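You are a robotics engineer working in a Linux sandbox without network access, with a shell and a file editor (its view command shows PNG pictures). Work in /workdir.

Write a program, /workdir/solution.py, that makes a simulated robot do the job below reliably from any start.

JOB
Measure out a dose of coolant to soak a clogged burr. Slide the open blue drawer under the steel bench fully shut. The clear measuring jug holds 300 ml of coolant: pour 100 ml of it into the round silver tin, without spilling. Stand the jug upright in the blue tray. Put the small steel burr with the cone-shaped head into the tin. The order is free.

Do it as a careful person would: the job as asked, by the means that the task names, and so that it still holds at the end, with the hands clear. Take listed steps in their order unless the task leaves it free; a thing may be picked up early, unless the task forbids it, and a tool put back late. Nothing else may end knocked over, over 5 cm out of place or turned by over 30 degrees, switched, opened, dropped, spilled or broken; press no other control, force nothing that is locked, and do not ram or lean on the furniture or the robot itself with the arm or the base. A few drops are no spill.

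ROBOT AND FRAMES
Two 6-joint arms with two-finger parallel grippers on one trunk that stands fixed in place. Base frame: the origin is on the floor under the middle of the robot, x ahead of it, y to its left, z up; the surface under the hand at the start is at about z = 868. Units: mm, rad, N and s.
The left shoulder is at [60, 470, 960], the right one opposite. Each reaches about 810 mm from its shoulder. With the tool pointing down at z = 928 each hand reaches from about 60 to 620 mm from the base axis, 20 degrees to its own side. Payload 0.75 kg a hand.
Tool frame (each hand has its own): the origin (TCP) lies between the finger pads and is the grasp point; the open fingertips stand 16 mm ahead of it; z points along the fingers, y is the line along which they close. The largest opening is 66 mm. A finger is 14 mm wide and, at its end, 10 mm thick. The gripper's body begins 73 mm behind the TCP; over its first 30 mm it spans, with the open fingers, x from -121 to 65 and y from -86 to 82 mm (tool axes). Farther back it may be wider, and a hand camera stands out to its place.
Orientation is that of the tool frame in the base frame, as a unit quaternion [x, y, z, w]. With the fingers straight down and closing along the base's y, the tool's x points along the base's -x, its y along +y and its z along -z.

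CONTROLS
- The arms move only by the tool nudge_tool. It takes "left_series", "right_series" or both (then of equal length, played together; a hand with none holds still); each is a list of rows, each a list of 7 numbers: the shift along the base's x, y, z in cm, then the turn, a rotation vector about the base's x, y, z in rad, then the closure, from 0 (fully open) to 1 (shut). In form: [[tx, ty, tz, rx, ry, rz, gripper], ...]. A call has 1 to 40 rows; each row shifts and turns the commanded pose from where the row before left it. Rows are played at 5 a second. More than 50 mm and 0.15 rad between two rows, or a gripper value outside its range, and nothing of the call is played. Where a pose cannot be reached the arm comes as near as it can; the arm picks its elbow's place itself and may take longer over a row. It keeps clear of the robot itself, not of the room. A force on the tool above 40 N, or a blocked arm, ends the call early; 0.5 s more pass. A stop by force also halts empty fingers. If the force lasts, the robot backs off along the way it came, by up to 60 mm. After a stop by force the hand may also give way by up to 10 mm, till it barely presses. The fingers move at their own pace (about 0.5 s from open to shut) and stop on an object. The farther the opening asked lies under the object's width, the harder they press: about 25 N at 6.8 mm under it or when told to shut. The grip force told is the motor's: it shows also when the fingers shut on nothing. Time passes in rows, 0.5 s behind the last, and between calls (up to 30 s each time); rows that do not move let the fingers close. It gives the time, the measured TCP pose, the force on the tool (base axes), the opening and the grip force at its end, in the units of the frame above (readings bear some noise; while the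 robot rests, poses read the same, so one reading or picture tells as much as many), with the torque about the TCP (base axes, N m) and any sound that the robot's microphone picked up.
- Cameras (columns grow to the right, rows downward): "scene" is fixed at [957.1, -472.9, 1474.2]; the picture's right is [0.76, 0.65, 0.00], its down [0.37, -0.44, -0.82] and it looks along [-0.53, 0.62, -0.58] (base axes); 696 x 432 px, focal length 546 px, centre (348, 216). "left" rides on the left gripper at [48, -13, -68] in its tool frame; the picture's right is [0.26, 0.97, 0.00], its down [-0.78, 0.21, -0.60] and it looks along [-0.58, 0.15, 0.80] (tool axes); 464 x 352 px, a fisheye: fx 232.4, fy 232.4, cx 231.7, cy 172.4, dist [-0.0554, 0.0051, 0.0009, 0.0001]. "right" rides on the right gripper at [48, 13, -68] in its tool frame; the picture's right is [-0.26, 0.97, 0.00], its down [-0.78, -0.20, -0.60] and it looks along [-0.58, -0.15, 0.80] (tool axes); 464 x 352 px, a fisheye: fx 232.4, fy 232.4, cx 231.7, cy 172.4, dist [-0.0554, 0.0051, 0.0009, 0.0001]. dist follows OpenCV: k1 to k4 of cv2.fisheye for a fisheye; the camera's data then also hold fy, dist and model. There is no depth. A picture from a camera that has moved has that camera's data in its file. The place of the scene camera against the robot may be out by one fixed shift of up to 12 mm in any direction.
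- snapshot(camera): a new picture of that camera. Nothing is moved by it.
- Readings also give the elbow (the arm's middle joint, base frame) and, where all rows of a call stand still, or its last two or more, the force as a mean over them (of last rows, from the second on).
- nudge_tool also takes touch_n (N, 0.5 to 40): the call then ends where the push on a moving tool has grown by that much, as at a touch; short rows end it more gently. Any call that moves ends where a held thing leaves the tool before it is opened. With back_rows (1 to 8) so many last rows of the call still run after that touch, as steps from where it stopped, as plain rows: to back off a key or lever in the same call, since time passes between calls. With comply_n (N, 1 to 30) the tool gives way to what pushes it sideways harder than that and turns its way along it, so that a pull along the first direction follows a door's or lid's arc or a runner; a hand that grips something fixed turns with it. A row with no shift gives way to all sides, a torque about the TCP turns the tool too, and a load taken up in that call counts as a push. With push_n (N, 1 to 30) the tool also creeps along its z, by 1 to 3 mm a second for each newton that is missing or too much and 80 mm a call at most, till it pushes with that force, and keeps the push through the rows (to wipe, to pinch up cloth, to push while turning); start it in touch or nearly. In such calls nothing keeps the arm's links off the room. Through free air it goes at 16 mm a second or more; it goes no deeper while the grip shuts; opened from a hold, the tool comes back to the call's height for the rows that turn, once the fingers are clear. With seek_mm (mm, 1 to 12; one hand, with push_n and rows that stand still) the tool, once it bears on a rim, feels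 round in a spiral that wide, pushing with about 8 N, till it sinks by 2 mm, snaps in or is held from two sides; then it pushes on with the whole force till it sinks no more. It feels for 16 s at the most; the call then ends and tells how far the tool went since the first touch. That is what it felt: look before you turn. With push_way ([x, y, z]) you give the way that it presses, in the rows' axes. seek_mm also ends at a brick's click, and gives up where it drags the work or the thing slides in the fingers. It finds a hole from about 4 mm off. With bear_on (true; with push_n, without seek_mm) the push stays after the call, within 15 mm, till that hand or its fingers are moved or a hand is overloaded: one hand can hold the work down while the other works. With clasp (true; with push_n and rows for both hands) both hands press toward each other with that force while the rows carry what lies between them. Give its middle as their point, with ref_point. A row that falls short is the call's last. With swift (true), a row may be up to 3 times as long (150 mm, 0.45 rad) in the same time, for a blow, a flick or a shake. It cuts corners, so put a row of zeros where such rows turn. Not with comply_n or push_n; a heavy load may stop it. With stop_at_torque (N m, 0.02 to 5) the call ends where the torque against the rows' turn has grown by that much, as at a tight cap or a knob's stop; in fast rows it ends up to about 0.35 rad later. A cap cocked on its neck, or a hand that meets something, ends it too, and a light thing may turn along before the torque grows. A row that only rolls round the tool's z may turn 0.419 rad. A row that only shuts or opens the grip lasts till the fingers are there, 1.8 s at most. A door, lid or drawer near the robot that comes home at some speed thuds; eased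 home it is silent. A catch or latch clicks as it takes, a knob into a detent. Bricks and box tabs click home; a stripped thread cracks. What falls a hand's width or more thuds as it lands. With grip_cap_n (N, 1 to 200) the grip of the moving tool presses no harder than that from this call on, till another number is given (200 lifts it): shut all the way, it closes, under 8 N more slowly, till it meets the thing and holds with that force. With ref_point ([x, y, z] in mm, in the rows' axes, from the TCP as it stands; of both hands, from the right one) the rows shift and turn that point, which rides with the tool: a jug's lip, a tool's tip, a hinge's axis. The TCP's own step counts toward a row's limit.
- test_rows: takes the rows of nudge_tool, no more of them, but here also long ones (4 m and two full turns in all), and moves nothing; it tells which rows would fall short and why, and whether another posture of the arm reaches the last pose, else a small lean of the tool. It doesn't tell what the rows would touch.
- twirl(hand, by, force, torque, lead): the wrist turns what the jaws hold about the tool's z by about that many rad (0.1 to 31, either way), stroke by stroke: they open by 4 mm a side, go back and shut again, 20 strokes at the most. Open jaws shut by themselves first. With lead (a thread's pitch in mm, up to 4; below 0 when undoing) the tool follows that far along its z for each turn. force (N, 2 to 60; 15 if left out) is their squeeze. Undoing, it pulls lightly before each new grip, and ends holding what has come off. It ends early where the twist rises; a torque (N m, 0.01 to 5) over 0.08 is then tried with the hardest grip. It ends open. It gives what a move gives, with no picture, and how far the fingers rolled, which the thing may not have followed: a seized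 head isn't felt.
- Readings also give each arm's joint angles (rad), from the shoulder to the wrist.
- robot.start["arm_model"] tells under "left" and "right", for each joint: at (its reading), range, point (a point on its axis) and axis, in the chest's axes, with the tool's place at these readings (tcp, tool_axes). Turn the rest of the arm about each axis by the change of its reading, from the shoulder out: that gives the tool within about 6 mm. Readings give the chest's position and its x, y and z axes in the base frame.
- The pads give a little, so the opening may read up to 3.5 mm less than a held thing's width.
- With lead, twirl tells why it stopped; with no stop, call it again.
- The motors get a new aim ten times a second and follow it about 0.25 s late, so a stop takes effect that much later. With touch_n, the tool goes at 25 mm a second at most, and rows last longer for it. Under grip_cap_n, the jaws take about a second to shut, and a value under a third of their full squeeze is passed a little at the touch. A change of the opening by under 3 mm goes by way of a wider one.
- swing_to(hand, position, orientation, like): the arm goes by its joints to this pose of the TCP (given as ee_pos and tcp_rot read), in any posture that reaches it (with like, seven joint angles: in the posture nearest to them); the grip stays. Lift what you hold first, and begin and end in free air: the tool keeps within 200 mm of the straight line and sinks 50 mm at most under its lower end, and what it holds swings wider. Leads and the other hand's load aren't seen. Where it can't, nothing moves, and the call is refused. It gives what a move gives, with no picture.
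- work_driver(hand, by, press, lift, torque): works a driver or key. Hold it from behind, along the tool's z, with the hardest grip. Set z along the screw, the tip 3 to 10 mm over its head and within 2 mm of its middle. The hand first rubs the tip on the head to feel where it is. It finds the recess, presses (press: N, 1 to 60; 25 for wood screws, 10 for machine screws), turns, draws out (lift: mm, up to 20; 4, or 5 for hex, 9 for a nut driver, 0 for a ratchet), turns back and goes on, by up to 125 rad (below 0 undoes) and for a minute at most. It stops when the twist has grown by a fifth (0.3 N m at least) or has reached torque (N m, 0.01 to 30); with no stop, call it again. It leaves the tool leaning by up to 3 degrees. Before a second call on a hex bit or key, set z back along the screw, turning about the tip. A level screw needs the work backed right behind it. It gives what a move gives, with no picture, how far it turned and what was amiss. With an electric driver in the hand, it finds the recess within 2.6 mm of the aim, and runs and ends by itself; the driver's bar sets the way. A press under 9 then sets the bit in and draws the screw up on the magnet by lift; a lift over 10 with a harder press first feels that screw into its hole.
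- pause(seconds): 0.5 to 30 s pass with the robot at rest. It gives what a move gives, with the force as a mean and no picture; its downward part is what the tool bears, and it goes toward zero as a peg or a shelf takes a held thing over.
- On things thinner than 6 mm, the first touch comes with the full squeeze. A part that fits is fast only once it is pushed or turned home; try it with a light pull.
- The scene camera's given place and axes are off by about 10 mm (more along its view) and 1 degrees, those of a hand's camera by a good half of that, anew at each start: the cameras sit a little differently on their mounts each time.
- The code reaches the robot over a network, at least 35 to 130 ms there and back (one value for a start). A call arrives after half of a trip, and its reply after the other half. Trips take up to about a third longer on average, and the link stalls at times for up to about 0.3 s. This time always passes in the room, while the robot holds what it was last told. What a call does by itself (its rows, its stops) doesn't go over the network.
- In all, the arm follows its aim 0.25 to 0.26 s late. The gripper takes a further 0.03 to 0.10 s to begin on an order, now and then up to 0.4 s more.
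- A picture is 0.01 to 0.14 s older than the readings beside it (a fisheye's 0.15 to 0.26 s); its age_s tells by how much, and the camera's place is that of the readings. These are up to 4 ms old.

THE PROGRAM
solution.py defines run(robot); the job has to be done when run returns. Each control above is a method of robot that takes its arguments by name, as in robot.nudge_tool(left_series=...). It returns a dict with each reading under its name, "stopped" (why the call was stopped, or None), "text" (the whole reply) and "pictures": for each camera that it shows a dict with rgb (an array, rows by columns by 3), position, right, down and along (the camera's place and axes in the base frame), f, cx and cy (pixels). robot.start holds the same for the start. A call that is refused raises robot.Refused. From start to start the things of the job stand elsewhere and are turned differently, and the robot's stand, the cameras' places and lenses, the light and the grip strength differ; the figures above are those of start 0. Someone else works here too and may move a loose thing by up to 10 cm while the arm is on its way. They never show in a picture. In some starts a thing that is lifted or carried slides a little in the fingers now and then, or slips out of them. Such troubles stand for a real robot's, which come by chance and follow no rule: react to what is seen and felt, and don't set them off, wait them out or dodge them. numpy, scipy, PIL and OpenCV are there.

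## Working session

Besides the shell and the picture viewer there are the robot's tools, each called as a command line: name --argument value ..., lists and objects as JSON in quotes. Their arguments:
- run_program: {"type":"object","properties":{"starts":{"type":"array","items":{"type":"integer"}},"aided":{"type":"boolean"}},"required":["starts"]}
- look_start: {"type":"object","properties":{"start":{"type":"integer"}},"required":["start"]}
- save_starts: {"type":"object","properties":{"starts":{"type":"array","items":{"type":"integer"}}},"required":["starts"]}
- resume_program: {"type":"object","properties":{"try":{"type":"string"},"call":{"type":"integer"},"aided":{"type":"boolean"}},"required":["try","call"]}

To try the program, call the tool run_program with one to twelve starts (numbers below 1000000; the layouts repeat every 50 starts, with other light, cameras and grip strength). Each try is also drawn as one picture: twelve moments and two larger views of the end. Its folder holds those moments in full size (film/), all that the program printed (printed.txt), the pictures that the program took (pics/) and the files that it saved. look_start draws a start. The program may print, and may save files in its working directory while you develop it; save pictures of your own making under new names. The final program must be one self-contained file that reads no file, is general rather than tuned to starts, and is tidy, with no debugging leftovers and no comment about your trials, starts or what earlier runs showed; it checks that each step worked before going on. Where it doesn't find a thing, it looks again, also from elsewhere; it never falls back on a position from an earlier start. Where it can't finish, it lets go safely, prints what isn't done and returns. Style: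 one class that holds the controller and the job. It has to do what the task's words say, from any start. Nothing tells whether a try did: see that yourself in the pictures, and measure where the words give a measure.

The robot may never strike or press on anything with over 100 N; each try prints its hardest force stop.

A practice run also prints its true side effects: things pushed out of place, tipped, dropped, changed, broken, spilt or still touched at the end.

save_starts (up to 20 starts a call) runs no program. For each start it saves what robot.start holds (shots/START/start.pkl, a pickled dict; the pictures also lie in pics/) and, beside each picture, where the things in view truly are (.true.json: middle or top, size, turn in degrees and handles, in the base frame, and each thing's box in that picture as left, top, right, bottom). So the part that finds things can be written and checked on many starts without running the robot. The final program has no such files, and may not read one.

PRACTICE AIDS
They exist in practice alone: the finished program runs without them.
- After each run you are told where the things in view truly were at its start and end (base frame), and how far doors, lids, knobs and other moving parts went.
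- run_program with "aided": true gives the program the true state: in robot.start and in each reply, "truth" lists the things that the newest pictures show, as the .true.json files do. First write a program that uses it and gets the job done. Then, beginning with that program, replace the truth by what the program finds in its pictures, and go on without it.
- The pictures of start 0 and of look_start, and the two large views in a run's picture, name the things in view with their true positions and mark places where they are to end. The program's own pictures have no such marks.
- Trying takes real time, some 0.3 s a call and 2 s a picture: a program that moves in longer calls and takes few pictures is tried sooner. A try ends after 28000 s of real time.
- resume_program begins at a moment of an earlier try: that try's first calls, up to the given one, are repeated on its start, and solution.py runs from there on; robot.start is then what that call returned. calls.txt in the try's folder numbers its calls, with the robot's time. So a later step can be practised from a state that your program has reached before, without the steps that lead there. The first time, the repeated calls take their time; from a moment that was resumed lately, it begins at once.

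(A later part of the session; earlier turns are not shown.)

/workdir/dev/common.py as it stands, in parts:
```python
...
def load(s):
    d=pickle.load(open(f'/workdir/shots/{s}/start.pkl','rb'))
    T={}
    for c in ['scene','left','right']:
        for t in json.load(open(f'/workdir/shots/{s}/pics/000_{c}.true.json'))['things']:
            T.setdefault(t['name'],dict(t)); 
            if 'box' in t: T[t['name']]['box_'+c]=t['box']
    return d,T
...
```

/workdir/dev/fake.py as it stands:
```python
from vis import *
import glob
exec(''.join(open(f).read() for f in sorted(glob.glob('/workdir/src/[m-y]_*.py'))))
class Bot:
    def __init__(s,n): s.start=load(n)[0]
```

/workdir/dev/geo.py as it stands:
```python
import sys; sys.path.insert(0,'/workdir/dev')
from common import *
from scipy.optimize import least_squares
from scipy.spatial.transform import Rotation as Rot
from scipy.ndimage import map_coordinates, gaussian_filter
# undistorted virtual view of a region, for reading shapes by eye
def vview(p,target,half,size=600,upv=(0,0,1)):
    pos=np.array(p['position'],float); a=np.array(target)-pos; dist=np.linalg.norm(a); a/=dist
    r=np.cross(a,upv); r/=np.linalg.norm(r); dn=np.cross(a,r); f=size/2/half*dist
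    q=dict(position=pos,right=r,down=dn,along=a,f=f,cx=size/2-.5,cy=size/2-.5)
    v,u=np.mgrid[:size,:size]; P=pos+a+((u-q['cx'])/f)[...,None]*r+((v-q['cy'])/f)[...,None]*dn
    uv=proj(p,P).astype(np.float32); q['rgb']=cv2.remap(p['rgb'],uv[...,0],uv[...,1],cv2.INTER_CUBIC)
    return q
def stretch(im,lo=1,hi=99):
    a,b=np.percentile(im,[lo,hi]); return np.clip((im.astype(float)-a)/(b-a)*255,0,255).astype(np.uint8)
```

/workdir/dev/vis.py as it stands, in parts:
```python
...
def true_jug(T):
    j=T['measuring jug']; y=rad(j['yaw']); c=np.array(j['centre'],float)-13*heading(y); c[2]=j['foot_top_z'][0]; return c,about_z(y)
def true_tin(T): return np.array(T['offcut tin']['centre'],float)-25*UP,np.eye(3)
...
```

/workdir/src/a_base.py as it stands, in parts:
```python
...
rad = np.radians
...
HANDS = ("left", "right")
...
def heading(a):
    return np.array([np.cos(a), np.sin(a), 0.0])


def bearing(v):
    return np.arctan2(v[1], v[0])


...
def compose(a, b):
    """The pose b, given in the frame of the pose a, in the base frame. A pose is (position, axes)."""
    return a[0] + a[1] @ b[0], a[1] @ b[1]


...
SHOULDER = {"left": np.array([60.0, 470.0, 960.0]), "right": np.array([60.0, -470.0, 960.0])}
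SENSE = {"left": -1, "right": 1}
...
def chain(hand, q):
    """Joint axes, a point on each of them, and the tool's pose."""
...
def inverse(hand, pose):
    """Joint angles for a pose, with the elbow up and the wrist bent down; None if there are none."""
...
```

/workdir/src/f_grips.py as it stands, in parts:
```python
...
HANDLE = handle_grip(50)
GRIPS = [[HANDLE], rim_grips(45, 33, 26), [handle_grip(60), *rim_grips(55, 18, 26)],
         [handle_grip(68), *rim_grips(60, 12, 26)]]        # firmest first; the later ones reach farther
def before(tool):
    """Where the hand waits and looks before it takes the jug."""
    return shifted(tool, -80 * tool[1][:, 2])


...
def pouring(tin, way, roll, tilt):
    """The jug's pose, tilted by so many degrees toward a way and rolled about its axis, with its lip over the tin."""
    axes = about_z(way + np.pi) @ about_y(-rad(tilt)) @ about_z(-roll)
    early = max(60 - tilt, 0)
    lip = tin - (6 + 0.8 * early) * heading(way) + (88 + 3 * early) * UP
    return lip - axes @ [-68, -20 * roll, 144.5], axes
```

```bash
cd /workdir/dev; cat > x13.py <<'EOF'
from vis import *
import glob
d=np.degrees
rows=[]
for f in sorted(glob.glob('/workdir/runs/0*/mlog.pkl')):
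    run=f.split('/')[-2]
    if int(run[:3])<19: continue
    for m in pickle.load(open(f,'rb')):
        if m['cmd'] is None or m['way'][1]>-0.9: continue
        h=m['hand']; l,p,t=chain(h,m['q']); out=heading(SENSE[h]*m['q'][0]); r=lambda P:(P-p[0])@out
        tq=(8*r(p[2])*0.6+7*r((p[2]+p[3])/2)+11*r((p[3]+t[0])/2))/1000
        ld=0
        if m['load'][0] is not None: j=compose(t,m['load'][0]); ld=m['load'][1]*r(j[0]+40*j[1][:,2])/1000
        rows.append((run,m['n'],tq,ld,d(m['cmd']-m['q'])[1],d(m['aim']-m['q0'])[1],d(m['q']-m['q0'])[1],d(m['q'][2]),r(p[3])))
import collections
by=collections.defaultdict(list)
for r in rows: by[r[0]].append(r)
for run,R in by.items():
    R=[r for r in R if r[3]>0]; R.sort(key=lambda r:-(r[2]+r[3]))
    print(run,' '.join('%.1f:%.1f%s'%(r[2]+r[3],r[4],'*' if r[6]>-0.25 and r[5]<-0.6 else '') for r in R[:14]))
EOF
python x13.py; grep -E "reach|STOP" ../runs/019_start10/trace.txt | cut -c1-200 | sed -n 1,12p;  python - <<'EOF'
from vis import *
M=pickle.load(open('/workdir/runs/019_start10/mlog.pkl','rb'))
for m in M:
    if 106<m['n']<150 and m['hand']=='right':
        d=np.degrees
        print(m['n'],'q0',d(m['q0'])[:3],'aim-q0',d(m['aim']-m['q0'])[1:5],'q-q0',d(m['q']-m['q0'])[1:5],'lead',None if m['cmd'] is None else d(m['cmd']-m['q'])[1:3],'way',m['way'][1:3],'bias',d(m['bias'])[1:3],m['load'][1])
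EOF
```

```text
019_start1 12.7:-3.8 10.9:-4.8 9.5:-2.8 8.6:-4.1 8.2:-2.2 8.2:-2.6 8.2:-2.4 8.2:-2.5 8.1:-2.4 8.1:-2.5 8.1:-2.4 8.1:-2.4 8.1:-2.5 8.1:-2.5
019_start10 
019_start5 11.6:-3.8 10.8:-3.6 9.3:-2.8
019_start7 12.1:-3.9
021_start107 12.7:-5.0 12.6:-3.7 12.5:-4.3 12.5:-3.8 12.5:-3.7 12.4:-4.0 12.4:-4.0 12.4:-3.9 12.3:-3.8 12.3:-3.8 12.3:-3.8 12.3:-4.1 12.2:-3.9 12.2:-3.8
021_start157 12.5:-4.0 12.5:-4.1 12.5:-4.1 12.4:-4.2 12.4:-4.0 12.3:-4.0 12.3:-3.9 12.3:-4.1 12.3:-4.3 12.2:-4.1 12.2:-4.1 12.2:-3.9 12.2:-3.9 12.2:-4.0
021_start57 12.8:-3.9 12.6:-3.9 12.6:-3.7 12.5:-3.8 12.5:-3.6 12.5:-3.4 12.4:-3.9 12.4:-3.8 12.4:-3.8 12.3:-3.4 12.3:-3.7 12.3:-3.5 12.3:-3.7 12.3:-3.5
021_start7 12.6:-3.3 12.5:-3.1 12.3:-2.7 12.3:-3.0 12.2:-2.5 12.2:-2.7 12.1:-2.9 12.1:-2.5 12.0:-3.4 12.0:-2.5 12.0:-2.9
022_start105 11.7:-4.1 11.6:-4.3 11.6:-4.3 11.6:-4.1 11.5:-4.2 11.5:-4.3 11.4:-4.1 11.4:-4.1 11.4:-3.8 11.3:-3.9 11.3:-3.7 11.3:-4.3 11.2:-4.2 11.2:-3.6
022_start155 11.8:-3.9 11.7:-3.9 11.7:-3.8 11.7:-3.7 11.6:-3.6 11.6:-3.8 11.5:-3.7 11.5:-3.6 11.4:-3.6 11.4:-3.7 11.4:-4.0 11.4:-3.6 11.4:-3.8 11.3:-3.5
022_start205 11.8:-4.1 11.7:-3.8 11.6:-3.5 11.6:-3.4 11.6:-3.9 11.6:-4.2 11.5:-4.2 11.5:-4.0 11.5:-3.9 11.4:-4.3 11.4:-3.7 11.4:-3.8 11.4:-4.0 11.4:-3.8
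022_start5 11.8:-4.4 11.7:-4.2 11.7:-4.1 11.7:-4.1 11.5:-3.9 11.4:-3.7 11.4:-3.8 11.4:-3.9 11.4:-3.8 11.3:-4.0 11.3:-4.0 11.3:-3.8 11.3:-3.9 11.2:-3.9
022_start55 11.7:-3.2 11.7:-3.1 11.6:-3.1 11.6:-3.0 11.6:-3.0 11.6:-3.0 11.6:-3.2 11.5:-2.9 11.5:-2.8 11.4:-2.9 11.4:-3.1 11.4:-3.1 11.3:-3.1 11.3:-3.3
022_start7 13.1:-4.7* 13.0:-6.5* 12.9:-4.2 12.8:-4.1 12.7:-3.9 12.7:-3.9 12.7:-4.0 12.6:-3.9 12.6:-4.0 12.5:-3.9 12.5:-3.9 12.5:-4.1 12.4:-3.8 12.3:-3.6
112 189.9 < reach [right,[ 0.7  0.8  0.6  0.3  0.9 -0.4],60] -> None p=[ 559.   34. 1065.] e=[-1.  1. -7.] r=[-0.6  0.7  0.3] w=36.0 F=[-14.6, -12.3, -4.1] q3=33
113 191.4 < reach [right,[ 0.7  0.8  0.6  0.3  0.8 -0.4],60] -> None p=[ 567.   41. 1049.] e=[-1.  1.  6.] r=[ 0.8 -0.3 -0.3] w=36.0 F=[1.5, 0.2, 6.1] q3=34
114 193.1 < reach [right,[ 0.7  0.9  0.6  0.3  0.7 -0.4],30] -> None p=[ 573.   44. 1016.] e=[ 1. -1. -3.] r=[-0.3  0.4  0.2] w=36.0 F=[-11.3, -10.6, -0.1] q3=35
123 204.4 < reach [right,[ 0.7  0.8  0.6  0.3  0.9 -0.3],40] -> None p=[ 574.   44. 1056.] e=[1. 0. 1.] r=[ 0.4 -0.5 -0.2] w=6.4 F=[16.4, 12.9, 2.1] q3=28
108 q0 [53.7  6.4 85.4] aim-q0 [ 23.1 -22.5  59.9 -23.6] q-q0 [ 23.2 -22.8  59.2 -23.2] lead [-0.5 -0.8] way [ 1. -1.] bias [-0.  -0.4] 0.0
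112 q0 [39.7 29.7 62.5] aim-q0 [ 16.  -29.7  -7.2  12. ] q-q0 [ 16.5 -29.6  -7.2  12.3] lead [-1.1  0.1] way [1. 1.] bias [-0.2 -0.1] 0.0
113 q0 [41.8 46.2 32.9] aim-q0 [ 2.   0.9  1.  -3.7] q-q0 [ 1.6  1.   1.1 -4.2] lead [-0.7  0.1] way [1. 1.] bias [-0.7 -0.1] 0.0
114 q0 [41.8 47.8 33.9] aim-q0 [ 2.4  0.7  0.8 -2.1] q-q0 [ 2.8  0.   0.9 -1.2] lead [-1.2  0.9] way [1. 1.] bias [-0.4 -0.1] 0.0
117 q0 [41.5 50.5 34.3] aim-q0 [-0.1 -2.2 -1.9  2.7] q-q0 [-0.1 -2.1 -2.   2.1] lead [-2.5 -1.1] way [0. 0.] bias [-0.4 -0.1] 4.0
119 q0 [41.9 50.4 32.2] aim-q0 [ 0.  -0.9 -0.5  0.6] q-q0 [ 0.  -0.8 -0.6  0.1] lead [-2.5 -1.1] way [0. 0.] bias [0. 0.] 4.0
121 q0 [41.9 50.4 31.4] aim-q0 [ 0.1 -1.8 -0.2  1.3] q-q0 [ 0.1 -1.5 -0.3  0.4] lead [-2.5 -1.3] way [0. 0.] bias [0. 0.] 4.0
123 q0 [41.9 50.5 29.9] aim-q0 [-0.1 -1.7  0.4  1.4] q-q0 [-0.1 -1.7  0.4  0.7] lead [-2.5 -1. ] way [0. 0.] bias [0. 0.] 4.0
126 q0 [41.9 50.4 28.3] aim-q0 [ 0.1 -1.8 -0.9  2.9] q-q0 [ 0.2 -1.9 -1.   2.5] lead [-2.6 -0.9] way [0. 0.] bias [0. 0.] 4.0
128 q0 [41.8 50.6 26.4] aim-q0 [ 0.  -0.4 -0.1  0.2] q-q0 [ 0.  -1.  -0.4 -0.1] lead [-2.5 -0.4] way [0. 0.] bias [0. 0.] 4.0
130 q0 [41.8 50.6 25.4] aim-q0 [ 0.  -0.5  0.3  0.3] q-q0 [ 0.  -0.7  0.  -0.1] lead None way [0. 0.] bias [0. 0.] 4.0
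132 q0 [41.8 50.6 24.7] aim-q0 [-0.2 -1.1  0.1  0.5] q-q0 [-0.2 -1.9 -0.2  0.2] lead None way [0. 0.] bias [0. 0.] 4.0
134 q0 [41.9 50.4 22.8] aim-q0 [ 0.2 -0.4  0.1  0.4] q-q0 [ 0.9 -1.5 -0.1  0.4] lead None way [0. 0.] bias [0. 0.] 4.0
136 q0 [41.9 51.3 21.2] aim-q0 [ 0.   0.5  0.3 -0.2] q-q0 [ 0.  -0.4 -0.1 -0.3] lead None way [0. 0.] bias [0. 0.] 4.0
138 q0 [41.9 51.3 20.8] aim-q0 [-0.1 -0.9  0.2 -0.1] q-q0 [-0.1 -1.4  0.1 -0.6] lead None way [0. 0.] bias [0. 0.] 4.0
140 q0 [41.9 51.2 19.4] aim-q0 [ 0.4 -1.3  0.   0.4] q-q0 [ 0.4 -1.2 -0.2 -0.7] lead None way [0. 0.] bias [0. 0.] 4.0
145 q0 [41.9 51.6 16.7] aim-q0 [-0.6  8.6  1.1 -3.3] q-q0 [-0.6  8.   0.8 -3.6] lead [-2.5 -0.4] way [0. 0.] bias [0. 0.] 4.0
147 q0 [41.8 51.  24.7] aim-q0 [0.1 0.5 0.2 0.2] q-q0 [ 0.2 -0.2  0.  -0.1] lead [-2.6 -0.3] way [0. 0.] bias [0. 0.] 4.0
149 q0 [41.8 51.2 24.5] aim-q0 [-0.3 -0.9 -0.2  0.2] q-q0 [-0.3 -1.6 -0.2  0.1] lead None way [0. 0.] bias [0. 0.] 4.0
```

```bash
cd /workdir
cd dev; grep STOPPED ../runs/019_start10/printed.txt | head -4 | cut -c1-60; cat > x13.py <<'EOF'
from vis import *
import glob
d=np.degrees
def burden(h,q,held=None,w=4.0):
    l,p,t=chain(h,q); out=heading(SENSE[h]*q[0]); r=lambda P:(P-p[0])@out
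    up=(20.7*np.cos(q[1])+226*np.sin(q[1]))
    tq=9.1*up+7.2*r(p[2]+(p[3]-p[2])*188/300)+9.4*r(p[3]+108*t[1][:,2]-12*t[1][:,0])
    if held is not None: j=compose(t,held); tq+=w*r(j[0]+40*j[1][:,2])
    return tq/1000
if __name__=='__main__':
  import collections
  by=collections.defaultdict(list)
  for f in sorted(glob.glob('/workdir/runs/0*/mlog.pkl')):
    run=f.split('/')[-2]
    for m in pickle.load(open(f,'rb')):
        try:
            if m['cmd'] is None or d(m['aim']-m['q0'])[1]>-0.6 or m['way'][1]>-0.9: continue
            held,w=m['load']
        except Exception: continue
        if not np.isscalar(w): continue
        by[run].append((burden(m['hand'],m['q0'],held,w),burden(m['hand'],m['q'],held,w),d(m['cmd']-m['q'])[1],d(m['q']-m['q0'])[1],w))
  for run,R in by.items():
    R.sort(key=lambda r:-r[0])
    print(run,' '.join('%.2f>%.2f:%.1f(%.1f)%s'%(*r[:4],'L' if r[4] else '') for r in R[:5]))
  M=pickle.load(open('/workdir/runs/019_start10/mlog.pkl','rb')); print([round(burden('right',m['q'],*m['load']),2) for m in M if 113<m['n']<120])
EOF
python x13.py; cat > x14.py <<'EOF'
from fake import *
from x13 import burden
for n in range(40):
    d,T=load(n); J=true_jug(T); N=true_tin(T)[0]; r=T['raw tray']
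    D={h:np.linalg.norm((J[0]-SHOULDER[h])[:2]) for h in HANDS}; s=''
    for h in HANDS:
        best=[]
        for G in GRIPS:
            c=[(burden(h,q,g.held),np.degrees(q[2]),g.at_handle) for g in G for q in [inverse(h,compose(J,g.tool))] if q is not None and inverse(h,before(compose(J,g.tool))) is not None]
            best.append('%.1f/%d%s'%(min(c)[0],min(c)[1],'h' if min(c)[2] else 'r') if c else '-')
        s+=' | %s %d '%(h[0],D[h])+' '.join('%-8s'%b for b in best)
    print('%2d'%n,J[0][:2].round(),'%4d'%np.degrees(bearing(J[1][:,0])),'tin',N[:2],'%d'%np.linalg.norm((N-SHOULDER['right'])[:2]),'trayD %d'%np.linalg.norm(np.array(r['top'][:2])-SHOULDER['left'][:2]),s)
EOF
python x14.py
```

```text
STOPPED 116 nudge_tool stopped in row 8 (right hand): the fo
STOPPED 118 nudge_tool stopped in row 5 (right hand): the fo
STOPPED 120 nudge_tool stopped in row 5 (right hand): the fo
STOPPED 122 nudge_tool stopped in row 7 (right hand): the fo
012_start25 10.52>6.75:-2.4(-42.7) 10.38>7.37:-2.2(-38.0) 9.66>6.80:-2.0(-30.2) 9.62>9.66:-2.7(-1.2) 9.56>5.55:-2.0(-46.2)
012_start26 10.66>6.89:-2.5(-43.7) 10.18>6.64:-1.9(-37.2) 10.18>6.37:-2.1(-46.8) 9.80>9.72:-3.2(-3.5) 9.72>6.84:-2.0(-30.5)
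013_start3 10.53>10.22:-2.8(-2.5) 10.23>9.95:-2.6(-4.1) 9.97>7.15:-2.4(-21.8) 9.25>9.16:-3.6(-0.9) 9.22>9.16:-3.3(-1.6)
013_start8 9.71>9.12:-2.7(-7.3) 9.13>6.02:-2.3(-27.1) 8.65>8.38:-3.2(-4.5) 8.38>6.51:-3.0(-18.3) 8.31>7.05:-2.3(-8.8)
014_start7 12.28>11.73:-3.6(-5.5)L 11.74>10.16:-4.7(-3.1)L 11.45>10.92:-4.4(-5.9)L 10.32>1.77:-1.9(-71.0) 10.16>10.01:-4.5(-1.6)L
014_start8 12.76>12.65:-1.4(-2.2)L 12.21>11.66:-3.8(-5.6)L 11.00>10.96:-3.4(-0.2) 10.79>10.69:-1.9(-2.2) 10.50>10.15:-2.2(-2.5)
015_start1 11.23>9.74:-3.0(-18.1) 10.40>9.77:-3.3(-6.6)L 9.90>1.71:-1.3(-66.7) 9.79>9.44:-2.6(-4.2) 9.76>7.93:-2.9(-14.5)L
015_start10 9.55>2.06:-1.3(-68.6) 8.78>1.73:-1.4(-62.7) 8.67>8.14:-2.0(-14.8) 5.72>1.77:-1.0(-35.8) 2.32>1.80:-1.4(-3.3)
015_start7 12.39>11.82:-4.2(-6.7)L 12.30>11.71:-3.7(-6.0)L 11.72>9.85:-2.9(-5.5)L 9.99>1.71:-1.1(-67.8) 9.90>9.89:-3.0(-0.6)L
015_start8 9.16>8.68:-2.2(-5.7) 8.72>5.62:-2.0(-25.9) 7.69>1.78:-1.1(-54.8) 7.55>1.76:-1.4(-50.0) 7.47>1.74:-1.4(-48.1)
019_start1 12.99>12.48:-3.8(-5.2)L 11.02>10.70:-4.8(-4.8)L 9.72>9.25:-2.8(-6.2)L 9.50>1.75:-1.9(-61.7) 9.47>2.97:-1.8(-55.2)
019_start10 9.25>9.18:-2.9(-0.8) 9.23>9.21:-2.7(-1.0) 9.20>7.87:-2.8(-15.2) 8.65>7.20:-2.3(-25.3) 7.99>7.74:-2.4(-0.8)
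019_start5 11.74>11.40:-3.8(-4.7)L 10.91>10.57:-3.6(-5.4)L 9.44>1.80:-1.2(-61.0) 9.21>9.02:-2.8(-2.5)L 9.14>8.70:-2.3(-5.0)
019_start7 12.15>11.85:-3.9(-4.9)L 9.59>7.99:-1.9(-14.7) 9.57>8.05:-2.2(-14.0) 9.53>8.06:-2.1(-13.5) 9.52>1.74:-0.8(-62.0)
021_start107 12.57>12.47:-5.0(-1.1)L 12.57>12.38:-3.7(-2.0)L 12.47>12.29:-3.8(-2.0)L 12.46>12.30:-4.3(-1.6)L 12.44>12.14:-3.9(-3.6)L
021_start157 12.47>12.24:-4.1(-2.9)L 12.46>12.25:-4.1(-2.1)L 12.44>12.26:-4.0(-2.1)L 12.39>12.09:-4.1(-3.6)L 12.34>12.17:-4.2(-1.9)L
021_start57 12.70>12.58:-3.9(-1.4)L 12.64>12.43:-3.9(-2.9)L 12.61>12.30:-3.8(-3.6)L 12.58>12.23:-3.9(-5.3)L 12.58>12.38:-3.7(-2.2)L
021_start7 12.49>12.28:-3.1(-2.3)L 12.48>12.34:-3.3(-1.6)L 12.34>12.13:-3.0(-2.1)L 12.28>12.13:-2.7(-1.6)L 12.20>11.75:-3.4(-6.1)L
022_start105 11.52>11.44:-4.1(-1.5)L 11.44>11.39:-4.3(-1.1)L 11.39>11.34:-4.3(-1.4)L 11.39>11.30:-4.1(-1.2)L 11.34>11.21:-4.3(-1.5)L
022_start155 11.61>11.56:-3.9(-1.3)L 11.56>11.47:-3.9(-1.1)L 11.47>11.43:-3.8(-1.3)L 11.47>11.41:-3.7(-1.1)L 11.43>11.33:-3.8(-1.2)L
022_start205 11.65>11.58:-4.1(-1.4)L 11.58>11.43:-3.8(-1.7)L 11.52>11.38:-3.9(-2.0)L 11.39>11.12:-4.3(-2.1)L 11.38>11.13:-3.7(-1.8)L
022_start5 11.65>11.61:-4.4(-1.1)L 11.61>11.45:-4.2(-1.8)L 11.45>11.43:-4.1(-0.8)L 11.43>11.40:-4.1(-0.7)L 11.40>11.09:-4.0(-2.3)L
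022_start55 11.56>11.50:-3.2(-1.5)L 11.50>11.42:-3.1(-1.2)L 11.47>11.34:-3.0(-2.1)L 11.42>11.38:-3.1(-0.8)L 11.39>11.32:-3.2(-1.5)L
022_start7 12.89>12.86:-6.5(-0.1)L 12.86>12.89:-4.7(0.0)L 12.69>12.67:-4.2(-0.9)L 12.67>12.55:-3.9(-1.5)L 12.63>12.09:-3.7(-6.3)L
[np.float64(11.2), np.float64(14.07), np.float64(14.08)]
 0 [560.  27.]  180 tin [ 543. -155.] 576 trayD 612  | l 668 12.5/65h 12.8/51r 12.3/71h 12.3/75h | r 704 13.6/41h 13.9/27r 13.4/51h 13.3/53r
 1 [616. -96.]   -2 tin [ 413. -264.] 408 trayD 541  | l 793 -        -        -        -        | r 670 -        12.9/52r 12.5/63r 12.3/68r
 2 [415. -57.]   66 tin [ 530. -229.] 528 trayD 543  | l 635 12.6/54h 11.9/67r 11.6/75r 11.4/81r | r 544 -        9.5/95r  9.2/102r 9.0/105r
 3 [ 646. -119.]  135 tin [ 552. -318.] 514 trayD 650  | l 831 -        -        15.3/24h -        | r 683 -        13.2/45r 12.8/58r 12.7/63r
 4 [595. -95.]  157 tin [ 519. -284.] 495 trayD 557  | l 778 14.7/27h -        14.3/46h 14.1/54h | r 653 13.1/44h 12.4/59r 12.0/69r 11.9/75r
 5 [534. -49.] -163 tin [ 467. -219.] 478 trayD 582  | l 703 -        13.9/29r 13.4/48r 13.2/54r | r 634 11.0/91h 11.9/67r 10.8/98h 10.7/102h
 6 [651. -42.]   -9 tin [ 503. -116.] 567 trayD 527  | l 782 -        -        -        -        | r 729 -        -        14.2/27r 14.0/38r
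 7 [577. -33.] -167 tin [ 492. -226.] 496 trayD 553  | l 721 -        -        13.9/38r 13.7/46r | r 676 12.1/76h 13.1/48r 11.9/84h 11.8/88h
 8 [526. -46.]  -14 tin [ 539. -221.] 539 trayD 639  | l 695 -        13.6/37r 13.2/53r 13.0/58r | r 630 -        11.8/68r 11.4/77r 11.3/83r
 9 [658. -67.]    5 tin [ 598. -239.] 585 trayD 559  | l 803 -        -        -        -        | r 721 -        -        13.9/37r 13.7/46r
10 [609.   0.]   12 tin [433. -99.] 526 trayD 493  | l 722 -        -        13.9/35r 13.7/44r | r 723 -        -        14.0/36r 13.7/44r
11 [585. -98.]   20 tin [ 545. -268.] 525 trayD 559  | l 773 -        -        -        -        | r 643 -        12.1/64r 11.8/74r 11.6/78r
12 [528. -63.]  171 tin [ 541. -201.] 551 trayD 559  | l 709 13.5/48h -        13.3/58h 13.2/63h | r 620 11.7/72h 11.5/72r 11.2/82r 11.0/85r
13 [ 700. -115.]   -5 tin [ 605. -274.] 579 trayD 754  | l 867 -        -        -        -        | r 731 -        -        14.2/25r 14.0/39r
14 [406. -88.]   77 tin [ 546. -328.] 506 trayD 496  | l 656 12.4/65h 12.5/58r 12.1/69r 12.0/73r | r 515 -        8.8/101r 8.4/109r 8.3/112r
15 [564. -85.]  168 tin [ 441. -243.] 443 trayD 546  | l 749 14.4/26h -        14.1/44h 13.9/51h | r 634 12.1/67h 11.9/67r 11.5/77r 11.4/81r
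16 [570. -42.]   19 tin [ 393. -131.] 475 trayD 527  | l 722 -        -        13.9/35r 13.7/44r | r 665 -        12.8/53r 12.4/66r 12.2/71r
17 [466. -24.]  115 tin [ 400. -194.] 437 trayD 440  | l 639 10.9/95h 12.0/65r 10.6/102h 10.6/106h | r 603 -        11.1/78r 10.7/85r 10.6/90r
18 [487.  38.]  161 tin [ 564. -368.] 514 trayD 520  | l 607 10.4/97h 11.2/76r 10.2/103h 10.1/107h | r 663 -        12.7/54r 12.3/67r 12.1/72r
19 [644. -17.]  -90 tin [ 504. -113.] 569 trayD 511  | l 760 -        -        -        -        | r 739 -        -        -        14.2/32r
20 [487. -47.]  -97 tin [ 548. -224.] 546 trayD 615  | l 670 -        12.9/52r 12.5/63r 12.3/69r | r 600 10.7/90h 11.0/78r 10.5/95h 10.5/98h
21 [492.  -3.]  175 tin [ 408. -160.] 466 trayD 576  | l 640 11.9/73h 12.1/63r 11.7/75r 11.5/79r | r 636 12.3/63h 12.0/65r 11.6/76r 11.4/80r
22 [545. -36.]  150 tin [ 490. -214.] 500 trayD 609  | l 700 12.4/75h 13.8/31r 12.2/84h 12.1/89h | r 651 -        12.4/59r 12.0/71r 11.8/75r
23 [437. -61.]  163 tin [ 545. -221.] 545 trayD 621  | l 651 11.9/75h 12.4/60r 11.7/82h 11.6/85h | r 556 11.0/74h 9.8/92r  9.5/98r  9.4/102r
24 [652. -42.]  -85 tin [ 520. -220.] 523 trayD 684  | l 782 -        -        -        -        | r 730 -        -        14.2/29r 14.0/40r
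25 [501. -65.]  155 tin [ 515. -230.] 514 trayD 536  | l 693 12.5/72h 13.6/37r 12.3/80h 12.2/84h | r 598 12.3/53h 10.9/79r 10.6/87r 10.4/92r
26 [537. -54.]   99 tin [ 537. -210.] 543 trayD 641  | l 708 13.2/58h -        12.9/67h 12.8/72h | r 633 -        11.9/67r 11.5/76r 11.3/82r
27 [ 448. -121.]   -2 tin [ 559. -391.] 505 trayD 587  | l 706 -        14.0/24r 13.5/46r 13.3/52r | r 522 -        8.9/100r 8.6/107r 8.4/110r
28 [512. -65.] -176 tin [ 591. -222.] 586 trayD 578  | l 700 -        13.8/32r 13.3/50r 13.1/56r | r 606 10.8/89h 11.2/76r 10.6/94h 10.6/97h
29 [493. -51.]   89 tin [ 599. -228.] 590 trayD 535  | l 677 12.7/62h 13.1/47r 12.5/69h 12.4/73h | r 602 -        11.1/78r 10.7/86r 10.5/90r
30 [542. -55.]  136 tin [ 558. -230.] 552 trayD 506  | l 712 12.6/75h -        13.7/44r 13.5/51r | r 636 -        12.0/67r 11.6/76r 11.4/80r
31 [463. -32.]   22 tin [ 528. -203.] 538 trayD 613  | l 643 -        12.2/64r 11.8/74r 11.6/78r | r 595 -        10.9/80r 10.5/88r 10.4/92r
32 [ 529. -113.] -175 tin [ 623. -293.] 590 trayD 551  | l 748 -        -        -        -        | r 589 10.1/98h 10.7/81r 10.0/103h 9.9/107h
33 [568. -75.]  177 tin [ 492. -211.] 503 trayD 620  | l 744 -        -        -        14.3/33h | r 643 11.9/74h 12.2/63r 11.7/80h 11.6/78r
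34 [ 487. -153.]    9 tin [ 447. -307.] 419 trayD 628  | l 755 -        -        -        -        | r 531 -        9.2/98r  8.8/105r 8.7/108r
35 [ 541. -104.] -178 tin [ 510. -250.] 500 trayD 568  | l 748 -        -        -        -        | r 604 10.6/91h 11.1/78r 10.5/97h 10.4/100h
36 [704. -87.]  173 tin [ 519. -258.] 505 trayD 626  | l 851 -        -        -        -        | r 749 -        -        14.2/39h 14.0/47h
37 [593. -56.]  164 tin [ 475. -218.] 485 trayD 566  | l 748 14.0/43h -        13.7/55h 13.6/62h | r 675 13.4/39h 13.0/49r 12.6/61r 12.5/66r
38 [471. -55.]    5 tin [ 560. -298.] 528 trayD 564  | l 666 -        12.8/53r 12.4/64r 12.2/71r | r 584 -        10.6/83r 10.2/92r 10.1/95r
39 [448. -42.]   71 tin [ 569. -337.] 526 trayD 614  | l 642 12.7/53h 12.1/64r 11.7/73r 11.6/77r | r 577 -        10.4/86r 10.0/93r 9.9/97r 
```

```bash
cd /workdir/dev; ls -la ../runs/*/log.pkl | awk '{print $5,$9}' | tail -22; cat > x15.py <<'EOF'
from fake import *
from x13 import burden
for n in range(40):
    d,T=load(n); N=true_tin(T)[0]; D=np.linalg.norm((N-SHOULDER['right'])[:2])
    if D<535: continue
    az=bearing(N-SHOULDER['right']); s=''
    for aside,roll in ((75,8),(75,16),(60,16),(50,16),(75,24),(60,24),(50,8)):
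        qs=[inverse('right',compose(pouring(N,az+rad(aside),rad(roll),t),HANDLE.tool)) for t in (40,52,62)]
        s+=' | %d/%d '%(aside,roll)+('-' if any(q is None for q in qs) else '%.1f q3 %d..%d'%(max(burden('right',q,HANDLE.held) for q in qs),np.degrees(qs[0][2]),np.degrees(qs[2][2])))
    print(n,int(D),s)
EOF
python x15.py
```

```text
4518226 ../runs/004_start7/log.pkl
19533557 ../runs/005_start7/log.pkl
4199 ../runs/007_start7/log.pkl
33008242 ../runs/008_start7/log.pkl
15278271 ../runs/010_start7/log.pkl
15443306 ../runs/011_start7/log.pkl
16754435 ../runs/012_start25/log.pkl
16755229 ../runs/012_start26/log.pkl
13712973 ../runs/013_start3/log.pkl
12727186 ../runs/013_start8/log.pkl
25948070 ../runs/014_start8/log.pkl
23999813 ../runs/015_start1/log.pkl
6327343 ../runs/015_start10/log.pkl
21941448 ../runs/015_start7/log.pkl
6323930 ../runs/015_start8/log.pkl
40500806 ../runs/019_start1/log.pkl
16187909 ../runs/019_start10/log.pkl
33757122 ../runs/019_start5/log.pkl
40394851 ../runs/021_start57/log.pkl
19705105 ../runs/021_start7/log.pkl
0 576  | 75/8 11.7 q3 31..35 | 75/16 10.8 q3 54..56 | 60/16 10.2 q3 73..63 | 50/16 9.9 q3 81..66 | 75/24 10.1 q3 69..71 | 60/24 9.6 q3 83..75 | 50/8 10.5 q3 71..54
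6 567  | 75/8 11.4 q3 38..41 | 75/16 10.5 q3 58..60 | 60/16 9.9 q3 76..67 | 50/16 9.6 q3 84..69 | 75/24 9.8 q3 72..74 | 60/24 9.3 q3 86..78 | 50/8 10.2 q3 74..58
8 539  | 75/8 10.6 q3 52..55 | 75/16 9.8 q3 68..70 | 60/16 9.2 q3 83..75 | 50/16 8.9 q3 90..77 | 75/24 9.1 q3 80..82 | 60/24 8.6 q3 92..85 | 50/8 9.5 q3 82..68
9 585  | 75/8 - | 75/16 11.1 q3 51..52 | 60/16 10.4 q3 70..60 | 50/16 10.1 q3 79..63 | 75/24 10.3 q3 67..68 | 60/24 9.8 q3 81..72 | 50/8 10.8 q3 69..49
12 551  | 75/8 10.9 q3 47..50 | 75/16 10.1 q3 64..66 | 60/16 9.5 q3 80..72 | 50/16 9.2 q3 88..74 | 75/24 9.4 q3 77..79 | 60/24 8.9 q3 90..82 | 50/8 9.8 q3 79..64
13 579  | 75/8 11.8 q3 29..33 | 75/16 10.9 q3 53..55 | 60/16 10.3 q3 72..62 | 50/16 10.0 q3 81..65 | 75/24 10.1 q3 69..70 | 60/24 9.6 q3 83..74 | 50/8 10.6 q3 71..52
19 569  | 75/8 11.4 q3 37..40 | 75/16 10.6 q3 57..59 | 60/16 10.0 q3 75..66 | 50/16 9.7 q3 83..68 | 75/24 9.9 q3 72..73 | 60/24 9.4 q3 85..77 | 50/8 10.3 q3 73..57
20 546  | 75/8 10.8 q3 49..52 | 75/16 10.0 q3 65..68 | 60/16 9.4 q3 81..73 | 50/16 9.1 q3 89..76 | 75/24 9.3 q3 78..80 | 60/24 8.7 q3 91..83 | 50/8 9.7 q3 80..65
23 545  | 75/8 10.7 q3 50..53 | 75/16 9.9 q3 66..68 | 60/16 9.3 q3 81..74 | 50/16 9.0 q3 89..76 | 75/24 9.2 q3 78..80 | 60/24 8.7 q3 91..84 | 50/8 9.6 q3 80..66
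26 543  | 75/8 10.7 q3 51..54 | 75/16 9.9 q3 66..69 | 60/16 9.3 q3 82..74 | 50/16 9.0 q3 89..76 | 75/24 9.2 q3 79..81 | 60/24 8.6 q3 91..84 | 50/8 9.6 q3 81..67
28 586  | 75/8 - | 75/16 11.1 q3 50..52 | 60/16 10.5 q3 70..60 | 50/16 10.2 q3 79..62 | 75/24 10.3 q3 66..68 | 60/24 9.8 q3 81..72 | 50/8 10.8 q3 69..49
29 590  | 75/8 - | 75/16 11.2 q3 48..50 | 60/16 10.6 q3 69..58 | 50/16 10.3 q3 77..60 | 75/24 10.5 q3 65..66 | 60/24 9.9 q3 80..70 | 50/8 10.9 q3 67..47
30 552  | 75/8 10.9 q3 46..49 | 75/16 10.1 q3 63..65 | 60/16 9.5 q3 79..71 | 50/16 9.2 q3 87..74 | 75/24 9.4 q3 76..78 | 60/24 8.9 q3 89..82 | 50/8 9.8 q3 78..63
31 538  | 75/8 10.6 q3 53..56 | 75/16 9.8 q3 68..70 | 60/16 9.1 q3 83..76 | 50/16 8.8 q3 90..78 | 75/24 9.0 q3 80..82 | 60/24 8.5 q3 92..86 | 50/8 9.4 q3 82..68
32 590  | 75/8 - | 75/16 11.2 q3 48..50 | 60/16 10.6 q3 69..58 | 50/16 10.3 q3 78..61 | 75/24 10.4 q3 65..66 | 60/24 9.9 q3 80..71 | 50/8 10.9 q3 67..47
```

```bash
cd /workdir; ls; ls src dev runs; wc -l src/*
```

```text
__pycache__
dev
pics
runs
shots
solution.py
src
start0
dev:
a.png
b.png
b1.py
boxfit.py
build.sh
c1.pkl
c1.py
c2.pkl
c2.py
c3.py
c4.pkl
c4.py
c5.py
c6.py
c7.py
c8.py
c9.py
common.py
dbg.py
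e2.py
e3.py
e4.py
e5.py
ed.py
f1.py
fake.py
g1.py
g2.py
g3.py
g4.py
geo.py
jug.png
kin.py
l1.py
l2.py
lib0.py
m0.png
m1.png
m2.png
m3.png
m4.png
m5.png
m6.png
mounts.pkl
p1.py
p2.py
p3.py
p4.py
p5.py
p6.py
plan0.py
r1.py
slides.py
t1.py
t10.py
t11.py
t2.py
t3.py
t4.py
t5.py
t6.py
t7.py
t8.py
t9.py
tin.png
v1.py
v2.py
v3.py
vis.py
x1.py
x10.py
x11.py
x12.py
x13.py
x14.py
x15.py
x2.py
x3.py
x4.py
x5.py
x6.py
x7.py
x8.py
x9.py
y1.py

runs:
002_start1
004_start7
005_start7
006_start7
007_start7
008_start7
009_start12
009_start7
010_start7
011_start7
012_start25
012_start26
013_start3
013_start8
014_start7
014_start8
015_start1
015_start10
015_start7
015_start8
016_start10
017_start10
018_start10
019_start1
019_start10
019_start5
019_start7
020_start1
021_start107
021_start157
021_start57
021_start7
022_start105
022_start155
022_start205
022_start5
022_start55
022_start7

src:
a_base.py
b_shapes.py
c_vision.py
d_outlines.py
e_find.py
f_grips.py
m_motion.py
n_looking.py
o_drawer_burr.py
p_jug.py
r_job.py
z_run.py
  191 src/a_base.py
   38 src/b_shapes.py
  107 src/c_vision.py
  173 src/d_outlines.py
  110 src/e_find.py
   58 src/f_grips.py
  210 src/m_motion.py
  158 src/n_looking.py
  158 src/o_drawer_burr.py
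  247 src/p_jug.py
   30 src/r_job.py
    4 src/z_run.py
 1484 total
```

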